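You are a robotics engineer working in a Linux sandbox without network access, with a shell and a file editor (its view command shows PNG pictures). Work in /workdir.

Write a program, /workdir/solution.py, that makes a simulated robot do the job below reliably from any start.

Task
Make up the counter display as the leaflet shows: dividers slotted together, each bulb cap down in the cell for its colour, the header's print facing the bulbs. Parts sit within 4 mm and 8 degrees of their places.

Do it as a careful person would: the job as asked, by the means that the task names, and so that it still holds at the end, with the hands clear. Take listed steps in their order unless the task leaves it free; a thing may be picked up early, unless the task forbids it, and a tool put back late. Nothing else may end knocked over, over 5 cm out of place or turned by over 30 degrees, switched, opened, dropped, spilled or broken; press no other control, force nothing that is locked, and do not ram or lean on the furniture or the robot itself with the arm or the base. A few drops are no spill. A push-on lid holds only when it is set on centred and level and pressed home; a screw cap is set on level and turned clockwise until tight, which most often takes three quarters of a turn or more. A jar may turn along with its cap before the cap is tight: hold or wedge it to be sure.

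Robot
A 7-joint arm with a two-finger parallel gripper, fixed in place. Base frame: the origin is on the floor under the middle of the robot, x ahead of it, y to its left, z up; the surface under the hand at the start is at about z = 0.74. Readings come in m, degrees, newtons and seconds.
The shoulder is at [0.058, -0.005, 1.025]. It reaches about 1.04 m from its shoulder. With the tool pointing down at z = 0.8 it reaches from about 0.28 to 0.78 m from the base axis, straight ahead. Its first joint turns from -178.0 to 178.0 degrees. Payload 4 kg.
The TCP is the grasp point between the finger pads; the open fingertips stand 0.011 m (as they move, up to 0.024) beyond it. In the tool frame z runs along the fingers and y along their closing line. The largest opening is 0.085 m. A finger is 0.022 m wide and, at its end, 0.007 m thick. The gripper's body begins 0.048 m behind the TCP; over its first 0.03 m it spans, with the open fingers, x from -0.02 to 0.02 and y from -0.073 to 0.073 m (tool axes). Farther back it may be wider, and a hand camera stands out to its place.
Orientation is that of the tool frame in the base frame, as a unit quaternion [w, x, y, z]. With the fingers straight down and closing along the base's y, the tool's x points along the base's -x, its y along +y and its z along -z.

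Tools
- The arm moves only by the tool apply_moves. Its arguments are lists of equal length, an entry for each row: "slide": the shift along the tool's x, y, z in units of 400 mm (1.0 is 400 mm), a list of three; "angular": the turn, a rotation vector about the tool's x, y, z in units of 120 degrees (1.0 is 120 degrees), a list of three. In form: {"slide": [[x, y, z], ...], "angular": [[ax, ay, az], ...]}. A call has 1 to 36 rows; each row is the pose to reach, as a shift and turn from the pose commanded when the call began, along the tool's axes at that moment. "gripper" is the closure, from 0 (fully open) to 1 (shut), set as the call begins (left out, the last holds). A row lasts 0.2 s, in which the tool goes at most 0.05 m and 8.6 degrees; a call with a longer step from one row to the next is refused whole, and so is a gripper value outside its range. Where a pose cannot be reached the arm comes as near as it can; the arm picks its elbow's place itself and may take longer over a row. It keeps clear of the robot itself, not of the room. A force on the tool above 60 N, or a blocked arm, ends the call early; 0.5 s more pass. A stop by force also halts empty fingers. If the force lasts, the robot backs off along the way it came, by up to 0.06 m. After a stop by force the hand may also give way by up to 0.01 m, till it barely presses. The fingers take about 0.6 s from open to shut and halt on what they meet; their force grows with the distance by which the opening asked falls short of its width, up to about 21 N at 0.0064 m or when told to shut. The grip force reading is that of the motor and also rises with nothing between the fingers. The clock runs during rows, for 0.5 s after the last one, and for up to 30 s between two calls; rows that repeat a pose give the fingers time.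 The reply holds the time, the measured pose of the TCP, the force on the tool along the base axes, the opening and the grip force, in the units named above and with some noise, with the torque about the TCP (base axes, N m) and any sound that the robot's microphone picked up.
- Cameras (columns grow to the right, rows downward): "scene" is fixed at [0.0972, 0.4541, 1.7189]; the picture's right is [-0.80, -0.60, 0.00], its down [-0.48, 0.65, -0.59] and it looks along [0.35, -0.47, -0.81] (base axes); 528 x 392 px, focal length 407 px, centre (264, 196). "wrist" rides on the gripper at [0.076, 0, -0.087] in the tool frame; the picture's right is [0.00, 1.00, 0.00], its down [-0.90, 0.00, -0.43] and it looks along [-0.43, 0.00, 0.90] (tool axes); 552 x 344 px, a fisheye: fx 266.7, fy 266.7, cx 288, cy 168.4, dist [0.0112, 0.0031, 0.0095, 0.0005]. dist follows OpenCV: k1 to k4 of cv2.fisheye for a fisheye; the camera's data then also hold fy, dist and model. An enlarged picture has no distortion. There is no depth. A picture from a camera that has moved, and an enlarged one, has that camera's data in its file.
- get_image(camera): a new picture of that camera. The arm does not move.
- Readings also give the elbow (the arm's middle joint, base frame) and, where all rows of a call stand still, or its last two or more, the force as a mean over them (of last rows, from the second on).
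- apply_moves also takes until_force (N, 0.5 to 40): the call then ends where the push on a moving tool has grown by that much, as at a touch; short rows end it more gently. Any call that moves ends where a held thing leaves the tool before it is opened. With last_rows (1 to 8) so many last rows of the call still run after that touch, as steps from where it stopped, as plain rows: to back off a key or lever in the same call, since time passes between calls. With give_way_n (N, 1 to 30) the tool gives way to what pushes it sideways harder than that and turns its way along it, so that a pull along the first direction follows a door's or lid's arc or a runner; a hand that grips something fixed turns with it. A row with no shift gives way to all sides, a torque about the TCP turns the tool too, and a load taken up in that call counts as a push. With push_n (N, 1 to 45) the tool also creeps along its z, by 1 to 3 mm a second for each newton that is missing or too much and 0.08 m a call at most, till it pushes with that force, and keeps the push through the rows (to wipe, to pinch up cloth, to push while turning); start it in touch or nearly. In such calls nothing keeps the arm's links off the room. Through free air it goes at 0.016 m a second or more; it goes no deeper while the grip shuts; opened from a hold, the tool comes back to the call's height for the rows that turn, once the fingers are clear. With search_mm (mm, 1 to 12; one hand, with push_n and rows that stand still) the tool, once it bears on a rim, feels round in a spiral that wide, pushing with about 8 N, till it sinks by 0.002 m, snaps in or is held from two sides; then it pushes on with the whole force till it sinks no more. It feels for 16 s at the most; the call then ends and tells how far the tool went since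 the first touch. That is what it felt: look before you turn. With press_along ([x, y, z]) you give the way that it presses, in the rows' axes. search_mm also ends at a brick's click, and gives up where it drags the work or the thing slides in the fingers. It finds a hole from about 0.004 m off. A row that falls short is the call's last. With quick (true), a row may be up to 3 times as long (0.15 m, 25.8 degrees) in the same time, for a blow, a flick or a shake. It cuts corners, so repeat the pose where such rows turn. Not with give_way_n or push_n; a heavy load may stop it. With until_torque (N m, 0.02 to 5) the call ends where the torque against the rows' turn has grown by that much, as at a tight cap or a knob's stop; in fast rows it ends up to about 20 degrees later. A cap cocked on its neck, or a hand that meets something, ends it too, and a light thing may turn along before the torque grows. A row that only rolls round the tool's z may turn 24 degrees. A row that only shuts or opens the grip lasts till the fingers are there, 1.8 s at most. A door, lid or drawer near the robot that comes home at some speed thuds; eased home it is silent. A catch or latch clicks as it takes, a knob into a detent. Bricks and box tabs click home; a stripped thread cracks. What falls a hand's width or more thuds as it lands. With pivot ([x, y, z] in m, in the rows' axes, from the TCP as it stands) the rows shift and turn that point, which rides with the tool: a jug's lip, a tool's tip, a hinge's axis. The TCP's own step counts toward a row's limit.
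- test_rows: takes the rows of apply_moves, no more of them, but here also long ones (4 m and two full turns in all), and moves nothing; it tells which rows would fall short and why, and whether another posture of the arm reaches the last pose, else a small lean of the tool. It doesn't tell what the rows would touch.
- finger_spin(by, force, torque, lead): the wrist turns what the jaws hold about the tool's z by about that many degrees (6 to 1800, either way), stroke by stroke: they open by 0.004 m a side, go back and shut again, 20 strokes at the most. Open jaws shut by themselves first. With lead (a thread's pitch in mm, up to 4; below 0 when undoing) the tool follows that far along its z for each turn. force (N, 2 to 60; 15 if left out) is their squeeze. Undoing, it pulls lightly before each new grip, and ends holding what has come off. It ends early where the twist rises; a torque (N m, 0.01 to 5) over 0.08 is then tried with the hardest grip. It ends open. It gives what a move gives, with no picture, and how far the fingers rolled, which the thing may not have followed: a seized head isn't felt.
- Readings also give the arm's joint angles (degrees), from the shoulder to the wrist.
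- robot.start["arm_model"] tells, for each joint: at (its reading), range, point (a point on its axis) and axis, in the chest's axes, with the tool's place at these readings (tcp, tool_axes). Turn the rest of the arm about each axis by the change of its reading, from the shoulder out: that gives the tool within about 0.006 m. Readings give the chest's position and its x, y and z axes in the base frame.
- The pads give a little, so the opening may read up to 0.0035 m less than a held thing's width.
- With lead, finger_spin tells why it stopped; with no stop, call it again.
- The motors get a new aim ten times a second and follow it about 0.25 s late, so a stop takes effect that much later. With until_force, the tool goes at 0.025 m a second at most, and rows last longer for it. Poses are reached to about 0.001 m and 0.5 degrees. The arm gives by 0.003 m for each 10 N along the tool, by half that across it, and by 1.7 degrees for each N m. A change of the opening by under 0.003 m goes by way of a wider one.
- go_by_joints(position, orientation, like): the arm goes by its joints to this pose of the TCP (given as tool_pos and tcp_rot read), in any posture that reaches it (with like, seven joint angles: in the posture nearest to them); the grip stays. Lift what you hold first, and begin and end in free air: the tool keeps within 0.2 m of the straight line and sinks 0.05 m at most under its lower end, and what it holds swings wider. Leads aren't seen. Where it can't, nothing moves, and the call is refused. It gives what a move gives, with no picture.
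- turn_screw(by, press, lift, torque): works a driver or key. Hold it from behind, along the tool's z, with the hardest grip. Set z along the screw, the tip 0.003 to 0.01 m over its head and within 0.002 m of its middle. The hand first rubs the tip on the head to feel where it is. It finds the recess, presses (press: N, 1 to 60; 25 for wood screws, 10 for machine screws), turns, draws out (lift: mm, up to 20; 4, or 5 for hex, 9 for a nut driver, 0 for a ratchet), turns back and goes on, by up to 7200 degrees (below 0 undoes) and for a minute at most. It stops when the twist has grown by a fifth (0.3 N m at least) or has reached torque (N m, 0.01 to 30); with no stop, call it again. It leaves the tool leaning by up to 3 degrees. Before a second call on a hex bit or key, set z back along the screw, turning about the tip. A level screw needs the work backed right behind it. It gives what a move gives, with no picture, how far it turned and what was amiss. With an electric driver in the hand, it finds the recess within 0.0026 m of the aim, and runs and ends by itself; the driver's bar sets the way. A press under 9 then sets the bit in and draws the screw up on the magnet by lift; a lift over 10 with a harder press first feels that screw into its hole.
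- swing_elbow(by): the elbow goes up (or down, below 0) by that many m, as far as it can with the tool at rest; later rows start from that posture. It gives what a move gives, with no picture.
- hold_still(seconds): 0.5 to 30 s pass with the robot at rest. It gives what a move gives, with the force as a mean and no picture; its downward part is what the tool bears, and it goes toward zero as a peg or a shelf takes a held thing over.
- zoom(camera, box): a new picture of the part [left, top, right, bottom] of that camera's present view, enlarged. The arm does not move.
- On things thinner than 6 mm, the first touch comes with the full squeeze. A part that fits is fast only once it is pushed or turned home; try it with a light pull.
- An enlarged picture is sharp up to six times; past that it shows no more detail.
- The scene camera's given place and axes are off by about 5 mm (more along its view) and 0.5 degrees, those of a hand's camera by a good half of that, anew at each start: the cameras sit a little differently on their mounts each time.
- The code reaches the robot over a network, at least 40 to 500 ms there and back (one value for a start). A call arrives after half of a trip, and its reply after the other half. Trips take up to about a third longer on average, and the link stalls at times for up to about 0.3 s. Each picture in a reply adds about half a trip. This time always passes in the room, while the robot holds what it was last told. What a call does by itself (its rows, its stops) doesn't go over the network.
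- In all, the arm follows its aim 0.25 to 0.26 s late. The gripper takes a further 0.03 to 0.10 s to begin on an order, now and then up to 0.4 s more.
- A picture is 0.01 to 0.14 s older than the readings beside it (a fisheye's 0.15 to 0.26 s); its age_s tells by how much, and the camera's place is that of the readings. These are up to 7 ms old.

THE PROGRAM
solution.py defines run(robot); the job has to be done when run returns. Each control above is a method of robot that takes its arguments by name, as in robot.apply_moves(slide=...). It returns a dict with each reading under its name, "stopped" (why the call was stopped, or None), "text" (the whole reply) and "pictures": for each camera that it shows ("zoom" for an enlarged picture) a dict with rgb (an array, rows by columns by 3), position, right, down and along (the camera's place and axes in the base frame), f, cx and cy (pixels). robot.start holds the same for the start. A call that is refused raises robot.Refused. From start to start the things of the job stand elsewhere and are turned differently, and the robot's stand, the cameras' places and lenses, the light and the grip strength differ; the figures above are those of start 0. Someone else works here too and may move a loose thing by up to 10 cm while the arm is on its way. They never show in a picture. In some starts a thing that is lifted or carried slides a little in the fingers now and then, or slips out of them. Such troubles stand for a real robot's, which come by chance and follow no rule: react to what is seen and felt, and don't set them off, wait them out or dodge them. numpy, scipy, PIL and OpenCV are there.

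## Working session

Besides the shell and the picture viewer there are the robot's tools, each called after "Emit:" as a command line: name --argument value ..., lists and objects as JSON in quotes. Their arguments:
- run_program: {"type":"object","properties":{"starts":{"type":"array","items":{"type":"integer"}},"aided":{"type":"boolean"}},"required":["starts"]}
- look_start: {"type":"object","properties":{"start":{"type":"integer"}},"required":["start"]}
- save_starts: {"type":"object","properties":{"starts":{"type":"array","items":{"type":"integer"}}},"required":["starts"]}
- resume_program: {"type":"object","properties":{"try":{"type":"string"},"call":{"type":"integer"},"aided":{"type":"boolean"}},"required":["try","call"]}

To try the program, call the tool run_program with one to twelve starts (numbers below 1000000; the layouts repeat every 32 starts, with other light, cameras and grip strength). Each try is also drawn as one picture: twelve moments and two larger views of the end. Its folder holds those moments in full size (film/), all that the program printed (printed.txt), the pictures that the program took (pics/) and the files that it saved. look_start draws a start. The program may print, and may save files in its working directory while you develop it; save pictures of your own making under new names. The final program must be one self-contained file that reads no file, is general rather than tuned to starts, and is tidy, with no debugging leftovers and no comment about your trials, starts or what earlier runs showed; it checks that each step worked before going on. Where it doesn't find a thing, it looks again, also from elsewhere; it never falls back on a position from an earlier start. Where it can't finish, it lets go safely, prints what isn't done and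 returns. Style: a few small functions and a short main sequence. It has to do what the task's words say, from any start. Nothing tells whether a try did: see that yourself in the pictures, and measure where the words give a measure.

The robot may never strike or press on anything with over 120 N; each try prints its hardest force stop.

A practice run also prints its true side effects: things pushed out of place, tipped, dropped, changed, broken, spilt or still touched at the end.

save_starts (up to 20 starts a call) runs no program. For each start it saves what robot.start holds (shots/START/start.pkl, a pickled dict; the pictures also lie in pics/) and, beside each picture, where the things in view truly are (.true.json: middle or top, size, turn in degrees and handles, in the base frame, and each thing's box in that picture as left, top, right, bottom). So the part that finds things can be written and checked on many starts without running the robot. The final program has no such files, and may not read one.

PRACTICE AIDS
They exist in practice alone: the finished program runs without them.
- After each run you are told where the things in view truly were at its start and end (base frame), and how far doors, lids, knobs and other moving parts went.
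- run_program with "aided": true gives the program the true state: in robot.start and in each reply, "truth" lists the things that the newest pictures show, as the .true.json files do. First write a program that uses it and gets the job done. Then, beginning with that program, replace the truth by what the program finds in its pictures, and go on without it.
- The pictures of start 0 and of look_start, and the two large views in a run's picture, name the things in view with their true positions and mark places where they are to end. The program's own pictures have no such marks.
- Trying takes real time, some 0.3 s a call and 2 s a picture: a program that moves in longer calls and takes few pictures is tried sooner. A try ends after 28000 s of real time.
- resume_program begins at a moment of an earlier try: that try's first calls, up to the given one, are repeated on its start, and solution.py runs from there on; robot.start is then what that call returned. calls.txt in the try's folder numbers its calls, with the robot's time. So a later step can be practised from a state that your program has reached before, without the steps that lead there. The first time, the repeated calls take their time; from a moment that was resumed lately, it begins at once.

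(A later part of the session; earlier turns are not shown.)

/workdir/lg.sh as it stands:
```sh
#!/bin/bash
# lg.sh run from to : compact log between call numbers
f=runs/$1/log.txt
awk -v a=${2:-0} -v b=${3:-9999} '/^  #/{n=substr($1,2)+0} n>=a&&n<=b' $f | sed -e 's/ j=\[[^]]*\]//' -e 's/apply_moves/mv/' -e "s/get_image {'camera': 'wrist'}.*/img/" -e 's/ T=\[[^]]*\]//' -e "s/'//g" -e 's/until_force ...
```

```bash
cd /workdir; python dev/ev.py 26 | cut -c1-1500; F='^  #[0-9]+ (img)|tray fit|   end |card fit|rack \[|GRIP \(\(.*-(45|50), '; echo; ./lg.sh 026_start16 26 75 165 | grep -v -E "$F"
```

```text
026_start5 (1 puts): #22 test drop rack 0.004; #26 card slipped; #32 strip 0.89 [0.553 0.397 0.758] top toward 3 slope -0.2; #35 edge grip stopped [ 0.0006 -0.0048  0.0074]; #36 SLIP p=[0.561, 0.2555, 0.7736]; #42 strip 0.88 [0.542 0.396 0.761] top toward 15 slope -4.2; #48 slid divider [  1.1  -0.9 -10.9] tilt 108; #53 strip 0.86 [0.462 0.053 0.792] top toward -90 slope -4.9; #61 SLIP p=[0.5143, 0.046, 0.8046]; #86 strip 0.89 [0.594 0.401 0.757] top toward 3 slope 0.0; #93 slid divider [ 5.3 -0.  -9.4] tilt 115; #94 flipped; #99 strip 0.73 [0.454 0.036 0.791] top toward 89 slope 4.9; #114 test drop rack -0.005; #118 card slipped
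026_start7 (4 puts): #21 test drop rack 0.004; #25 card slipped; #31 strip 0.88 [0.539 0.229 0.758] top toward 10 slope -0.4; #38 slid divider [-5.8 -2.5 -8.2] tilt 115; #39 flipped; #44 strip 0.77 [ 0.422 -0.078  0.792] top toward -92 slope -4.5; #61 slid divider [-2.6 -0.   5.9] tilt 3; #76 test drop rack 0.004; #80 card slipped; #86 strip 0.83 [0.555 0.227 0.759] top toward -170 slope -1.0; #93 slid divider [-6.3 -1.1 -8.3] tilt 118; #94 flipped; #99 strip 0.76 [ 0.427 -0.106  0.792] top toward 94 slope 4.6; #106 SLIP p=[0.4766, -0.094, 0.8046]; #116 slid divider [-3.7  0.6  0.2] tilt 0; #119 short 15; #131 test drop rack 0.004; #135 card slipped; #141 strip 0.88 [0.501 0.222 0.756] top toward 10 slope 0.1; #150 slid divider [ -0.4  -0.2 -10.6] tilt 112; #151 flipped; #156 strip 0.52 [ 0.409 -0.176  0.791] top toward 108 slope -1.5; #164 SLIP p=[0.4197, -0.1654, 0.8014]; #174 slid divider [-2.4 -0.  -6.2] tilt 9; #188 test drop rack 0.004; #192 card slipped; #198 strip 0.89 [0.46  0.218 0.757] top toward 10 slope 1.2; #205 slid divider [ -1.3  -0.8 -10.8] tilt 111; #206 flipped; #211 strip 0.72 [ 0.389 -0.072  0.788] top toward -90 slope -4.5; #228 slid divider [ -1.4  -0.2 -11.9] tilt 6
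026_start16 (0 puts): #22 test drop rack 0.004; #26 card slipped; #32 strip 0.87 [0.065 0.671 0.757] top toward -124 slope -0.2; #43 flipped; #48 strip 0.72 [0.223 0.385 0.792] top toward 52 slope 6.0; #68 strip 0.72 [0.217 0.379 0.792] top toward 51 slope 5.9; #75 slid divider [ -1.8  -0.3 -11.3] tilt 90; #80 strip 0.75 [0.229 0.39  0.792] top toward 56 slope 5.7; #100 strip 0.72 [0.223 0.386 0.792] top toward 55 slope 6.2; #106 slid divider [ -1.3   0.3 -10.9] tilt 91; #111 strip 0.76 [0.23  0.39  0.793] top toward 56 slope 6.1; #127 SLIP p=[0.2639, 0.3518, 0.8302]; #131 strip 0.73 [0.226 0.383 0.793] top toward 55 slope 5.0; #138 slid divider [ -0.3  -1.1 -12.1] tilt 90; #143 strip 0.77 [0.229 0.39  0.792] top toward 56 slope 6.0; #158 SLIP p=[0.2615, 0.3491, 0.8329]; #162 strip 0.74 [0.224 0.384 0.792] top toward 55 slope 5.9; #168 slid divider [ -0.5  -0.1 -11.3] tilt 91; #173 strip 0.73 [0.228 0.389 0.792] top toward 56 slope 5.5; #187 SLIP p=[0.2604, 0.3489, 0.8235]; #193 strip 0.73 [0.223 0.384 0.792] top toward 55 slope 6.1; #201 slid divider [ -0.6  -0.1 -11.2] tilt 91; #206 strip 0.77 [0.229 0.39  0.793] top toward 55 slope 6.1; #225 strip 0.73 [0.225 0.384 0.792] top toward 54 slope 5.3; #233 slid divider [ -0.5  -0.  -11.3] tilt 90; #238 strip 0.76 [0.229 0.39  0.793] top toward 56 slope 6.1
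026_start18 (0 puts): #22 test drop rack 0.005; #26 card slipped; #32 strip 0.87 [0.227 0.593 0.758] top toward 49 slope 0.2

  #26 hold_still {seconds: 1.0} t=54.7 p=[0.0319, 0.7154, 0.8123] F=[0.2, -0.7, 0.8] w=0.0199 g=0.0  
NOTE card slipped
  #27 mv {gripper: 0.776, rows: 1} t=55.6 p=[0.0319, 0.7154, 0.8123] F=[0.2, 0.0, -0.2] w=0.0199 g=0.0  
  #28 mv {rows: 5} t=57.0 p=[0.0319, 0.7139, 0.8362] F=[0.3, 0.6, -0.5] w=0.0199 g=0.0  out of reach, approached as far as the arm can: row 2 (row 2: joint 4 at its 
  #29 mv {rows: 18} t=61.4 p=[0.0399, 0.6797, 1.0183] F=[1.0, 0.1, 0.0] w=0.0199 g=0.1  
   stray 0.80214703 [0.0662 0.6699 0.758 ]
  #31 mv {rows: 7} t=66.0 p=[0.0836, 0.696, 0.897] F=[0.3, -0.5, 0.4] w=0.0199 g=0.0  
   strip fit [-0.0013 -0.0001 -0.0008  0.1519  0.225   0.017 ] [1.     0.375  0.9167 0.5   ] [np.float32(0.56676316), np.float32(0.015000373)]
NOTE strip 0.87 [0.065 0.671 0.757] top toward -124 slope -0.2
   TRUE strip err mm [ 0.7 -0.4 -2.2] {name: long divider, centre: [0.065, 0.672, 0.755], size: [0.254, 0.003, 0.026], yaw: -34.0, tilt: 116, foot_top_z: [0.748, 0.7
   places 3
GRIP ((-0.124), 0, 0, 0) 12.4
  #33 mv {gripper: 0.635, rows: 19} t=75.6 p=[0.128, 0.6527, 0.9701] F=[1.0, 0.1, 0.2] w=0.0308 g=0.1  
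  #34 mv {gripper: 0.635, rows: 17} t=79.6 p=[0.1662, 0.6055, 0.9699] F=[-0.4, 0.2, 0.8] w=0.0308 g=0.1  
  #35 mv {gripper: 0.635, rows: 7} t=81.7 p=[0.1686, 0.6032, 0.8081] F=[0.7, 0.6, 0.0] w=0.0308 g=0.0  
  #36 mv {rows: 2} t=82.7 p=[0.1686, 0.6022, 0.8084] F=[0.2, 0.8, 0.0] w=0.0308 g=0.1  
  #37 mv {uf: 3.0, rows: 14} t=86.2 p=[0.1673, 0.602, 0.7687] F=[-0.1, 0.2, -0.6] w=0.0308 g=0.1  
  #38 mv {gripper: 1.0, rows: 1} t=87.2 p=[0.1674, 0.6019, 0.7687] F=[-0.3, -0.4, -0.2] w=0.0021 g=38.3  
  #39 mv {rows: 8} t=89.5 p=[0.1678, 0.602, 0.8037] F=[-0.1, 0.4, -0.5] w=0.0021 g=38.4  
  #40 mv {rows: 21} t=94.4 p=[0.1365, 0.5016, 0.9705] F=[-0.5, -0.8, 0.2] w=0.0021 g=38.4  
  #41 mv {rows: 12} t=97.5 p=[0.1276, 0.4609, 0.8386] F=[-0.7, -0.3, 0.2] w=0.0021 g=38.5  
   held None tray [ 0.0001 -0.0003]
  #43 mv {uf: 3.0, rows: 11} t=100.9 p=[0.1261, 0.4612, 0.7896] F=[0.7, -0.2, -0.7] w=0.0021 g=38.4 stopped in row 11: force; the commanded pose now lies on the rows
NOTE flipped
  #44 mv {rows: 7} t=104.4 p=[0.1227, 0.457, 0.7918] F=[0.8, 0.1, 0.4] w=0.0021 g=38.2  
  #45 mv {gripper: 0.588, rows: 1} t=105.6 p=[0.1228, 0.4568, 0.7916] F=[-0.9, 0.6, 0.0] w=0.0345 g=0.1  
  #46 mv {rows: 5} t=108.6 p=[0.1124, 0.4454, 0.8379] F=[-0.5, 0.2, 0.4] w=0.0345 g=0.1  
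  #47 mv {rows: 20} t=113.3 p=[0.2105, 0.3649, 0.9282] F=[0.3, -0.7, -0.7] w=0.0345 g=0.0  
   strip fit [-0.0084  0.0009  0.002  -6.0088  1.3097  0.0226] [1.     1.     0.9583 1.    ] [np.float32(0.35601783), np.float32(0.020937145)]
NOTE strip 0.72 [0.223 0.385 0.792] top toward 52 slope 6.0
   TRUE strip err mm [ 0.4 -0.2 -2.1] {name: long divider, centre: [0.223, 0.384, 0.79], size: [0.254, 0.003, 0.026], yaw: 142.0, tilt: 90, foot_top_z: [0.778, 0.803
  #49 mv {gripper: 0.635, rows: 21} t=118.2 p=[0.2781, 0.3847, 0.9697] F=[0.6, -0.7, 0.7] w=0.0305 g=0.1  out of reach, approached as far as the arm can: row 15 (row
  #50 mv {uf: 4.0, rows: 34} t=125.0 p=[0.2695, 0.3632, 0.8279] F=[0.3, -0.4, -0.3] w=0.0305 g=0.0 stopped in row 31: force; the commanded pose now lies on the rows 
  #51 mv {rows: 2} t=126.1 p=[0.2682, 0.3604, 0.8279] F=[-1.0, 0.2, -0.1] w=0.0305 g=0.0  
  #52 mv {rows: 2} t=127.1 p=[0.2682, 0.36, 0.8277] F=[0.0, 2.2, 2.1] w=0.0305 g=0.0  
  #53 mv {gripper: 0.788, rows: 1} t=128.2 p=[0.2673, 0.3597, 0.8275] F=[-1.2, -0.7, 0.7] w=0.018 g=0.0  
  #54 mv {rows: 4} t=130.1 p=[0.2696, 0.3612, 0.8086] F=[2.1, 2.2, 11.9] w=0.0214 g=4.2  
  #55 mv {gripper: 0.841, rows: 1} t=135.8 p=[0.2683, 0.3604, 0.8084] F=[-0.2, 1.5, 12.0] w=0.0214 g=34.0  
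  #56 mv {rows: 4} t=137.2 p=[0.2678, 0.36, 0.8085] F=[1.5, 3.3, 10.5] w=0.0214 g=34.1  
  #57 mv {gripper: 0.894, rows: 1} t=142.9 p=[0.2669, 0.3593, 0.8084] F=[0.1, 1.8, 9.9] w=0.0214 g=34.6  
  #58 mv {rows: 4} t=144.8 p=[0.2659, 0.3593, 0.8122] F=[-1.0, 2.5, 14.3] w=0.0136 g=15.3  
  #59 mv {gripper: 0.941, rows: 1} t=146.3 p=[0.2656, 0.3585, 0.8144] F=[-0.2, 0.6, 20.4] w=0.0073 g=2.4  
  #60 mv {rows: 4} t=147.8 p=[0.2656, 0.3585, 0.8139] F=[-0.1, 3.2, 33.3] w=0.0084 g=6.6  
  #61 mv {rows: 9} t=150.2 p=[0.2538, 0.3448, 0.8194] F=[-5.5, -5.9, 30.4] w=0.0021 g=2.3  
  #62 mv {uf: 4.0, rows: 4} t=152.3 p=[0.2524, 0.3428, 0.8234] F=[0.4, -0.2, 0.2] w=0.0044 g=0.1  
  #63 mv {gripper: 0.975, rows: 1} t=153.7 p=[0.2524, 0.3428, 0.8234] F=[0.3, -0.3, -0.5] w=0.0018 g=0.1  
  #64 mv {rows: 5} t=155.3 p=[0.2504, 0.3444, 0.8735] F=[0.2, 0.6, 0.1] w=0.0018 g=0.1  
  #65 mv {rows: 18} t=159.6 p=[0.2449, 0.3366, 1.0217] F=[0.5, -0.7, 0.5] w=0.0018 g=0.0  
   stray 0.685009 [0.2224 0.3742 0.79  ]
  #67 mv {rows: 6} t=163.8 p=[0.2008, 0.3496, 0.9294] F=[0.1, 0.0, -0.6] w=0.0018 g=0.1  
   strip fit [ 0.006  -0.0016  0.0022  5.9251  0.9401  0.0202] [1. 1. 1. 1.] [np.float32(0.023609012), np.float32(0.40298566)]
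NOTE strip 0.72 [0.217 0.379 0.792] top toward 51 slope 5.9
   TRUE strip err mm [ 0.1 -0.1 -2.2] {name: long divider, centre: [0.217, 0.379, 0.79], size: [0.254, 0.003, 0.026], yaw: 141.0, tilt: 90, foot_top_z: [0.777, 0.803
   places 3
GRIP ((0.0), 0, 0, 0) 0.0
  #69 mv {gripper: 0.635, rows: 19} t=171.5 p=[0.2126, 0.3832, 0.8426] F=[0.3, 0.0, 0.6] w=0.031 g=0.0  
  #70 mv {rows: 2} t=172.6 p=[0.2126, 0.382, 0.8432] F=[0.8, -0.2, 0.6] w=0.031 g=0.0  
  #71 mv {uf: 3.0, rows: 14} t=176.1 p=[0.2155, 0.38, 0.8025] F=[-0.3, -0.1, -0.5] w=0.031 g=0.1  
  #72 mv {gripper: 1.0, rows: 1} t=177.5 p=[0.2154, 0.38, 0.8025] F=[0.3, -0.2, -0.1] w=0.0257 g=45.1  
  #73 mv {rows: 8} t=179.8 p=[0.2157, 0.3804, 0.838] F=[0.8, -0.5, -0.4] w=0.0257 g=45.0  
  #74 mv {rows: 4} t=181.2 p=[0.2279, 0.3911, 0.8498] F=[0.1, -0.1, -0.6] w=0.0257 g=45.0  
   held None tray [0.0002 0.0007]
   TRUE held divider moved in hand mm (tool axes) [ -1.8  -0.3 -11.3] left after look None tilt 90
```

```bash
cd /workdir && ls && wc -l src/*.py && cat src/a_head.py src/b_view.py src/c_arm.py
```

```text
build.py
dev
lg.sh
mont.py
pics
runs
shots
solution.py
src
start0
v
  138 src/a_head.py
  139 src/b_view.py
  170 src/c_arm.py
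  213 src/d_find.py
  161 src/e_job.py
   66 src/f_put.py
  122 src/g_cards.py
  118 src/h_bulbs.py
  137 src/h_stray.py
   80 src/i_seat.py
   26 src/z_main.py
 1370 total
"""Makes up the counter display: the dividers, the bulbs by the leaflet's plan, then the header card."""
import functools
import heapq
import itertools

import cv2
import numpy as np
from numpy.linalg import inv, norm
from scipy.optimize import least_squares
from scipy.spatial.transform import Rotation

X, Y, UP = np.eye(3)
TABLE = 0.74

# The tray's frame lies under the middle of its cells: x along the rows, y toward the header's slot.
CELL, HOLE_RADIUS = 0.062, 0.0136
SEAT, FLOOR, RIM, BACK_RIM = TABLE + 0.004, TABLE + 0.022, TABLE + 0.0405, TABLE + 0.0585
TRAY_SIDE, TRAY_FRONT, TRAY_BACK, HEADER_SLOT = 0.131, -0.0968, 0.1038, 0.09825
TRAY_PARTS = [(-TRAY_SIDE, TRAY_SIDE, TRAY_FRONT, TRAY_BACK, FLOOR), (-TRAY_SIDE, TRAY_SIDE, TRAY_FRONT, -0.093, RIM),
              (-TRAY_SIDE, -0.124, TRAY_FRONT, TRAY_BACK, RIM), (0.124, TRAY_SIDE, TRAY_FRONT, TRAY_BACK, RIM),
              (-TRAY_SIDE, TRAY_SIDE, 0.093, TRAY_BACK, RIM), (-TRAY_SIDE, TRAY_SIDE, 0.1, TRAY_BACK, BACK_RIM)]
CELLS = [np.array([(column - 1.5) * CELL, (1 - row) * CELL, 0.0]) for row in range(3) for column in range(4)]

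# A card's frame lies in the middle of its top edge, x along it. Sizes are length, thickness, height.
CARD_SIZE = {"long divider": (0.254, 0.0027, 0.026), "short divider": (0.184, 0.0027, 0.026),
             "header": (0.244, 0.0025, 0.150)}
NOTCHES = {"long divider": (-CELL, 0, CELL), "short divider": (-CELL / 2, CELL / 2)}  # in the top, in the bottom edge
RACK_FOOT, RACK_TOP, CHAMFER = TABLE + 0.008, TABLE + 0.018, 0.0015
RACK_SLOTS = {-0.084: "short divider", -0.042: "short divider", 0.0: "short divider",
              0.042: "long divider", 0.084: "long divider", 0.125: "header"}

# A bulb's frame lies in the middle of its globe, z away from the cap.
GLOBE, STEM, CAP_RADIUS = 0.0225, 0.050, 0.013
LYING, LEANING = 76, 50  # its tilt flat on the table, and the tilt taken for one that rests on something else
HUES = {"red": (4, 16), "yellow": (54, 13), "green": (112, 26), "blue": (216, 16)}
CONTRASTS = {"red": (1, -1, 0), "yellow": (1, 0, -1), "green": (0, 1, -1.45), "blue": (0, -1, 1)}

# The leaflet's frame lies under the middle of its plan "from above", x to the reader's right.
PLAN_PITCH, PLAN_HEIGHT, LEAFLET_LEAN = 0.0211, TABLE + 0.0435, 30


class Unfinished(Exception):
    """A step could not be done."""


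class Slipped(Exception):
    """The thing in the hand has left it."""


# ---------------------------------------------------------------- geometry

def unit(v):
    return v / np.maximum(norm(v, axis=-1, keepdims=True), 1e-12)


def bearing(v):
    return np.degrees(np.arctan2(v[1], v[0]))


def wrap(degrees):
    return (degrees + 180) % 360 - 180


def shift(x=0.0, y=0.0, z=0.0):
    pose = np.eye(4)
    pose[:3, 3] = x, y, z
    return pose


def turn(axis, degrees=1.0):
    pose = np.eye(4)
    pose[:3, :3] = cv2.Rodrigues(np.asarray(axis, float) * np.radians(degrees))[0]
    return pose


def turn_of(pose):
    return Rotation.from_matrix(pose[:3, :3]).as_rotvec(degrees=True)


def standing(x, y, yaw):
    return shift(x, y) @ turn(UP, yaw)


def placed(pose, points):
    return np.asarray(points, float) @ pose[:3, :3].T + pose[:3, 3]


def between(a, b, share):
    step = inv(a) @ b
    return a @ shift(*step[:3, 3] * share) @ turn(turn_of(step), share)


def apart(a, b):
    """How far two poses differ, in m, with a degree counted as a millimetre."""
    return max(norm(a[:3, 3] - b[:3, 3]), norm(turn_of(inv(a) @ b)) / 1000)


def box(x0, x1, y0, y1, z=0.0):
    return np.array([[x0, y0, z], [x1, y0, z], [x1, y1, z], [x0, y1, z]])


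def ring(radius, count):
    angles = np.arange(count) * 2 * np.pi / count
    return radius * np.c_[np.cos(angles), np.sin(angles), np.zeros(count)]


def strokes(corners, count):
    """Short strokes (pairs of points) spread along each side of a polygon."""
    shares = (np.arange(count)[:, None, None] + np.array([[0.5], [0.6]])) / count
    return np.concatenate([a + shares * (b - a) for a, b in zip(corners, np.roll(corners, -1, 0))])


def solid(pose, low, high, rounding=0.0):
    """An obstacle: a box between two corners in the given frame, grown by the rounding."""
    return pose @ shift(*np.add(low, high) / 2), np.subtract(high, low) / 2, rounding


def clearance(points, solids):
    least, columns = np.inf, np.vstack([points.T, np.ones(len(points))])
    for pose, half, rounding in solids:
        beyond = np.abs(inv(pose)[:3] @ columns) - half[:, None]
        depth = beyond.max(0).min()
        if depth - rounding < least:
            least = min(least, (depth if depth < 0 else norm(beyond.clip(0), axis=0).min()) - rounding)
    return least


def cheapest(options, costs):
    """The option that costs least, or None. costs(*option) yields its costs, the quickly known ones first."""
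    queue = [(0.0, i, option, costs(*option)) for i, option in enumerate(options)]
    while queue[0][0] < np.inf:
        total, i, option, rest = queue[0]
        cost = next(rest, None)
        if cost is None:
            trace('GRIP', option, total) #DEV
            return option
        heapq.heapreplace(queue, (total + cost, i, option, rest))
    return None


# ---------------------------------------------------------------- pictures

def sample(image, pixels):
    return cv2.remap(image, pixels.astype(np.float32), None, cv2.INTER_LINEAR, borderMode=cv2.BORDER_REPLICATE)


class View:
    """A picture with its camera. The mount is the camera's shift and turn in its own axes."""

    def __init__(self, picture, mount=np.zeros(6)):
        self.picture = picture
        self.rgb = cv2.GaussianBlur(picture["rgb"].astype(np.float32) / 255, (0, 0), 0.7)
        self.hsv = cv2.split(cv2.cvtColor(self.rgb, cv2.COLOR_RGB2HSV))
        self.centre = np.array([picture["cx"], picture["cy"]]) - 0.5
        self.remount(mount)

    def remount(self, mount):
        axes = np.array([self.picture[key] for key in ("right", "down", "along")], float)
        self.origin = self.picture["position"] + mount[:3] @ axes
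        self.axes = turn(mount[3:])[:3, :3] @ axes
        return self

    def _bend(self, angle):
        return 1 + sum(k * angle ** (2 * i + 2) for i, k in enumerate(self.picture["dist"]))

    def pixels(self, points):
        local = (points - self.origin) @ self.axes.T
        if self.picture.get("model") == "fisheye":
            angle = np.arctan2(np.hypot(local[..., :1], local[..., 1:2]), local[..., 2:])
            flat = unit(local[..., :2]) * angle * self._bend(angle)
        else:
            flat = local[..., :2] / np.maximum(local[..., 2:], 1e-3)
        return flat * self.picture["f"] + self.centre

    def rays(self, pixels):
        flat = (np.asarray(pixels, float) - self.centre) / self.picture["f"]
        if self.picture.get("model") != "fisheye":
            return unit(np.concatenate([flat, np.ones_like(flat[..., :1])], -1)) @ self.axes
        bent = angle = norm(flat, axis=-1, keepdims=True)
        for _ in range(6):
            angle = bent / self._bend(angle)
        return np.concatenate([unit(flat) * np.sin(angle), np.cos(angle)], -1) @ self.axes

    def at_height(self, pixels, z):
        rays = self.rays(pixels)
        return self.origin + rays * (z - self.origin[2]) / np.minimum(rays[..., 2:], -1e-3)

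    def shows(self, pixels, margin=2, rows=None):
        return ((pixels >= margin) & (pixels < (self.rgb.shape[1] - margin, rows or len(self.rgb) - margin))).all(-1)

    def from_above(self, image, centre, half, z, step):
        """The image as a square map of the plane at height z, with the place of each map pixel."""
        ticks = np.arange(-round(half / step), round(half / step) + 1) * step
        x, y = np.meshgrid(centre[0] + ticks, centre[1] + ticks)
        places = np.dstack([x, y, np.full_like(x, z)])
        pixels = self.pixels(places)
        return sample(image, pixels) * self.shows(pixels, 0), places

    def tinted(self, hue, width, saturation=0.25, value=0.2):
        h, s, v = self.hsv
        return ((np.abs(wrap(h - hue)) < width) & (s > saturation) & (v > value)).astype(np.float32)

    def table(self):
        return self.tinted(160, 14, 0.25, 0.1)

    def pale(self):
        grey = self.rgb.min(2)
        return np.minimum(grey / np.percentile(grey, 99), 1.0).astype(np.float32)

    def uncovered(self):
        """One where nothing of a bulb, a divider or the hand is near, else not a number."""
        covered = sum(self.tinted(*hue, 0.4, 0.45) for hue in HUES.values()) + self.tinted(35, 13, 0.35)
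        covered[FINGER_ROW - 10:] += self.hsv[2][FINGER_ROW - 10:] < 0.25
        return np.where(cv2.dilate(covered, np.ones((3, 3))) > 0, np.nan, 1).astype(np.float32)

    def card_tone(self, kind):
        """An image in which the edge of such a card is bright."""
        image = self.rgb @ np.float32((1, 0, 0) if kind == "header" else (1, 0, -1))
        image[FINGER_ROW:] = np.nan
        return image

    def tan(self):
        return np.clip(6 * (self.rgb[..., 0] - self.rgb[..., 2]), 0, 1) * self.tinted(35, 13, 0.15)


def search(view, layers, centre, half, yaws, step):
    """Lays a pattern over the view near the centre. A layer is (image, height, extent, bright shapes,
    dark shapes). Returns the best fitting separate poses as (contrast, pose), the best first."""
    size = round(0.19 / step)
    maps = [view.from_above(image, centre, half + size * step, z, step) for image, z, *_ in layers]
    scores = []
    for yaw in yaws:
        score = 0
        for (plan, _), (_, _, extent, bright, dark) in zip(maps, layers):
            pattern = np.zeros((2 * size + 1, 2 * size + 1), np.float32)
            for sign, shape in [(-1, extent)] + [(1, s) for s in bright] + [(-1, s) for s in dark]:
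                corners = placed(turn(UP, yaw), shape)[:, :2] / step + size
                cv2.fillPoly(pattern, [np.round(corners * 16).astype(np.int32)], sign, shift=4)
            pattern = (pattern > 0) / (pattern > 0).sum() - (pattern < 0) / (pattern < 0).sum()
            score = score + cv2.matchTemplate(plan, pattern.astype(np.float32), cv2.TM_CCORR) / len(layers)
        scores.append(score)
    best, which = np.max(scores, 0), np.argmax(scores, 0)
    places = maps[0][1][size:-size, size:-size]
    found = []
    while len(found) < 3 and best.max() > 0:
        at = np.unravel_index(best.argmax(), best.shape)
        found.append((best[at], standing(*places[at][:2], yaws[which[at]])))
        best[norm(places - places[at], axis=-1) < 0.15] = 0
    return found


def find_edges(image, marks, reach):
    """For strokes in pixels, the nearby edges that are bright on their left: places, normals, whether found."""
    normals = unit(marks[:, 1] - marks[:, 0])[:, ::-1] * [1, -1]
    offsets = np.arange(-reach - 1, reach + 1.01, 0.25)
    profiles = sample(image, marks[:, None, 0] + offsets[:, None] * normals[:, None])
    slopes, offsets = np.nan_to_num(profiles[:, 8:] - profiles[:, :-8]), offsets[4:-4]
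    steepest, peaks = slopes.max(1, keepdims=True), offsets[slopes.argmax(1)]
    weights = np.maximum(slopes - 0.6 * steepest, 1e-9) * (np.abs(offsets - peaks[:, None]) < 1.6)
    places = marks[:, 0] + normals * (weights @ offsets / weights.sum(1))[:, None]
    inside = ((places > 1.5) & (places < np.array(image.shape[::-1]) - 2.5)).all(1)
    return places, normals, inside & (steepest[:, 0] > 0.04) & (np.abs(peaks) < reach)


def fit(images, model, spread, reaches=(6, 3, 2)):
    """Fits an outline to the images' edges. model(x) gives its strokes in each image; x starts at zero and
    is expected within the spread. Returns x and, for each stroke, whether it lies on an edge."""
    x = np.zeros(len(spread))
    for reach in reaches:
        edges = [find_edges(image, marks, reach) for image, marks in zip(images, model(x * spread))]
        places, normals, found = (np.concatenate(part) for part in zip(*edges))

        def misses(x):
            return ((np.concatenate(model(x * spread))[:, 0] - places) * normals).sum(1) * found

        x = least_squares(lambda x: np.r_[misses(x), 0.3 * x], x, loss="cauchy", f_scale=reach / 4, max_nfev=12).x
    return x * spread, found & (np.abs(misses(x)) < 1.0)


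# ---------------------------------------------------------------- the arm

SHOULDER, UPPER_ARM, FOREARM, HAND = np.array([0.06, 0.0, 1.025]), 0.4208, 0.3143, 0.3096
DOWN = turn(Y, 180)
OPEN, CRUISE = 0.085, TABLE + 0.23
HOVER = TABLE + 0.088  # a carried thing waits with its lowest point at this height
CAMERA, CAMERA_LEAN, SIGHT = np.array([0.0762, 0.0, -0.0865]), 25.5, unit(np.array([-0.2, 0.0, 1.0]))
FINGER_ROW = 205  # the hand's pictures are free of the fingers above this row


def tips(opening):
    """How far the fingertips stand beyond the TCP."""
    return np.sqrt(0.0575 ** 2 - (opening / 2 - 0.0057) ** 2) - 0.033


def hand_outline(opening):
    """Points on the gripper, the wrist and the cameras, in the tool frame."""
    end, side = tips(opening), opening / 2
    heights = [-0.24, -0.11, -0.088, -0.064, end - 0.050, end - 0.037, end - 0.033, end]
    depths = [0.042, 0.042, 0.036, 0.020, 0.018, 0.013, 0.011, 0.011]
    widths = [0.042, 0.042, 0.060, 0.064 + side / 5, side + 0.032, side + 0.018, side + 0.007, side + 0.007]
    sections = [box(-0.007, 0.007, -side - y, side + y, end - z) for y in (0.01, 0.013) for z in (0.013, 0.025)]
    sections += [box(0.058, 0.102, -0.024, 0.024, z) for z in (-0.08, -0.10, -0.12)]
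    sections += [box(-0.058, 0.0, -0.025, 0.025, z) for z in (-0.09, -0.125)]
    sections += [box(0.0, 0.078, -0.047, 0.047, z) for z in (-0.14, -0.17)]
    for z in np.r_[heights, np.arange(-0.22, end, 0.012)]:
        x, y = np.interp(z, heights, depths), np.interp(z, heights, widths)
        sections.append(box(-x, x, -y, y, z))
    return np.concatenate(sections + [strokes(section, 4)[:, 0] for section in sections])


def twist(pose):
    """The last joint's turn from its stop (0 to 360) with the elbow up, or None if the pose is out of reach."""
    wrist = pose[:3, 3] - HAND * pose[:3, 2] - SHOULDER
    span = norm(wrist)
    if not 0.27 < span < 0.726:
        return None
    along = (UPPER_ARM ** 2 - FOREARM ** 2 + span ** 2) / (2 * span)
    elbow = along * unit(wrist) + np.sqrt(UPPER_ARM ** 2 - along ** 2) * unit(UP - wrist * wrist[2] / span ** 2)
    forearm = unit(wrist - elbow) @ pose[:3, :3]
    return bearing(-forearm) % 360 if -0.40 < forearm[2] < 0.985 else None


def strain(pose):
    """A cost for being near the last joint's stop; infinite out of reach."""
    angle = twist(pose)
    return np.inf if angle is None else 3 * max(0.0, 18 - abs(wrap(angle)))


def polar(pose, angle):
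    """The pose as azimuth, radius, height, yaw and lean; the yaw is counted on for the given twist."""
    offset, z = pose[:3, 3] - SHOULDER, pose[:3, 2]
    lean = unit(np.cross(z, UP)) * np.degrees(np.arccos(np.clip(-z[2], -1, 1)))
    yaw, azimuth = bearing((turn(-lean) @ pose @ DOWN)[:3, 0]), bearing(offset)
    return np.array([azimuth, norm(offset[:2]), pose[2, 3], azimuth + angle + wrap(yaw - azimuth - angle), *lean])


def from_polar(azimuth, radius, height, yaw, *lean):
    x, y, _ = SHOULDER + radius * turn(UP, azimuth)[:3, 0]
    return shift(x, y, height) @ turn(lean) @ turn(UP, yaw) @ DOWN


def viewpoint(target, distance, angle, slant=0):
    """A tool pose with about the given twist and outward lean whose camera sees the target past the fingers."""
    for lean in sorted(range(-30, 70, 5), key=lambda lean: abs(lean - slant)):
        pose = (shift(*target) @ turn(UP, bearing(target - SHOULDER)) @ turn(Y, -lean) @ turn(UP, angle) @ DOWN
                @ shift(*-(CAMERA + distance * SIGHT)))
        if twist(pose) is not None:
            return pose
    raise Unfinished("a place to be looked at is out of reach")


class Arm:
    """Keeps track of the commanded pose, on which all rows build, and of the latest readings."""

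    def __init__(self, robot):
        self.robot, self.mount, self.bias = robot, np.zeros(6), np.zeros(3)
        self.keep_off, self.load = [], np.zeros((0, 3))
        self._read(robot.start)
        self.pose = self.measured

    def _read(self, reply):
        self.measured = shift(*reply["tool_pos"] + self.bias)
        self.measured[:3, :3] = Rotation.from_quat(np.roll(reply["tcp_rot"], -1)).as_matrix()
        self.opening, self.joints = reply["gripper_width"], reply["joint angles"]
        self.force, self.torque = np.array(reply["force"]), np.array(reply["torque"])
        if len(self.load) and (self.opening < 0.0012 or "left the tool" in (reply["stopped"] or "")):
            self.pose, self.load = self.measured, self.load[:0]
            raise Slipped
        return reply

    def look(self):
        """A picture from the hand, with the tool's pose at that moment."""
        view = View(self.robot.get_image(camera="wrist")["pictures"]["wrist"], self.mount)
        camera = shift(*view.picture["position"])
        camera[:3, :3] = np.transpose([view.picture[key] for key in ("right", "down", "along")])
        view.tool = camera @ inv(shift(*CAMERA) @ turn(Y, -CAMERA_LEAN) @ turn(UP, 90))
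        self.bias += 0.2 * (view.tool - self.measured)[:3, 3].clip(-0.001, 0.001)
        self.pose, self.measured = between(self.pose, view.tool, 0.6), view.tool
        return view

    def follow(self, path, **options):
        """Runs through the poses, one a row. False if the arm stopped short."""
        while path:
            steps = itertools.takewhile(lambda step: norm(turn_of(step)) < 135, inv(self.pose) @ path[:36])
            slides, turns = zip(*[(list(step[:3, 3] / 0.4), list(turn_of(step) / 120)) for step in steps])
            reply = self._read(self.robot.apply_moves(slide=list(slides), angular=list(turns), **options))
            self.pose, path = path[len(slides) - 1], path[len(slides):]
            if reply["stopped"] or apart(self.pose, self.measured) > 0.008:
                self.pose = self.measured
                return False
        return True

    def glide(self, way, pace=0.046, **options):
        """Follows a finely given way from the present pose at an even pace, easing in and out."""
        way = [self.pose] + way
        steps = [inv(a) @ b for a, b in zip(way, way[1:])]
        effort = np.cumsum([0] + [max(norm(s[:3, 3]) / pace, norm(turn_of(s)) / 7.8, 1e-6) for s in steps])
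        rows = np.r_[0.5, np.ones(int(effort[-1])), 0.5, 0.1, 0.0]
        marks = np.interp(np.cumsum(rows) / rows.sum() * effort[-1], effort, np.arange(len(way)))
        before = np.minimum(marks.astype(int), len(way) - 2)
        return self.follow([between(way[i], way[i + 1], mark - i) for i, mark in zip(before, marks)], **options)

    def line(self, goal, pace=0.03, **options):
        return self.glide([goal], pace, **options)

    def feel(self, goal, force=4.0, step=0.005):
        """Goes slowly in a straight line. False if it met something on the way."""
        count = int(apart(self.pose, goal) / step) + 1
        return self.follow([between(self.pose, goal, (i + 1) / count) for i in range(count)], until_force=force)

    def travel(self, goal, opening=None):
        """Goes up, round the base and down to the goal, drawing in where the way is blocked or out of reach."""
        start, end = polar(self.pose, self.joints[6] + 180), polar(goal, twist(goal) or 180)
        outline = np.r_[hand_outline(self.opening), self.load]
        height = max(min(start[2], end[2]), CRUISE, HOVER + 0.02 + outline[:, 2].max())
        corners = [start, end]
        if max(norm((goal - self.pose)[:2, 3]) / 0.03, abs(end[3] - start[3]) / 15, norm((end - start)[4:]) / 10) > 1:
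            corners[1:1] = [np.r_[c[:2], max(c[2], height), c[3:]] for c in corners]
        way = []
        for a, b in zip(corners, corners[1:]):
            for place in np.linspace(a, b, 21)[1:]:
                while place[1] > 0.45 and (twist(from_polar(*place)) is None or
                                           clearance(placed(from_polar(*place), outline), self.keep_off) < 0.012):
                    place[1] -= 0.004
                way.append(from_polar(*place))
        return self.glide(way + [goal], **({} if opening is None else {"gripper": 1 - opening / OPEN}))

    def trim(self, goal, point=None):
        """Shifts sideways until a point of the tool frame, else the load's foot, is where the goal would have it."""
        if point is None:
            heights = placed(goal, self.load)[:, 2]
            point = self.load[heights < heights.min() + 0.002].mean(0)
        for _ in range(2):
            x, y, _ = placed(goal, point) - placed(self.measured, point)
            if np.hypot(x, y) > 0.0007:
                self.follow([shift(0.8 * x, 0.8 * y) @ self.pose] * 2)

    def grope(self, width):
        """Feels round for the opening under a thing that bears on its rim."""
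        still = [[0.0, 0.0, 0.0]] * 3
        self._read(self.robot.apply_moves(slide=still, angular=still, push_n=7, search_mm=width,
                                          press_along=list(-self.pose[2, :3])))
        self.pose = self.measured

    def grip(self, opening):
        self.follow([self.pose], gripper=1 - opening / OPEN)
        return self.opening
```

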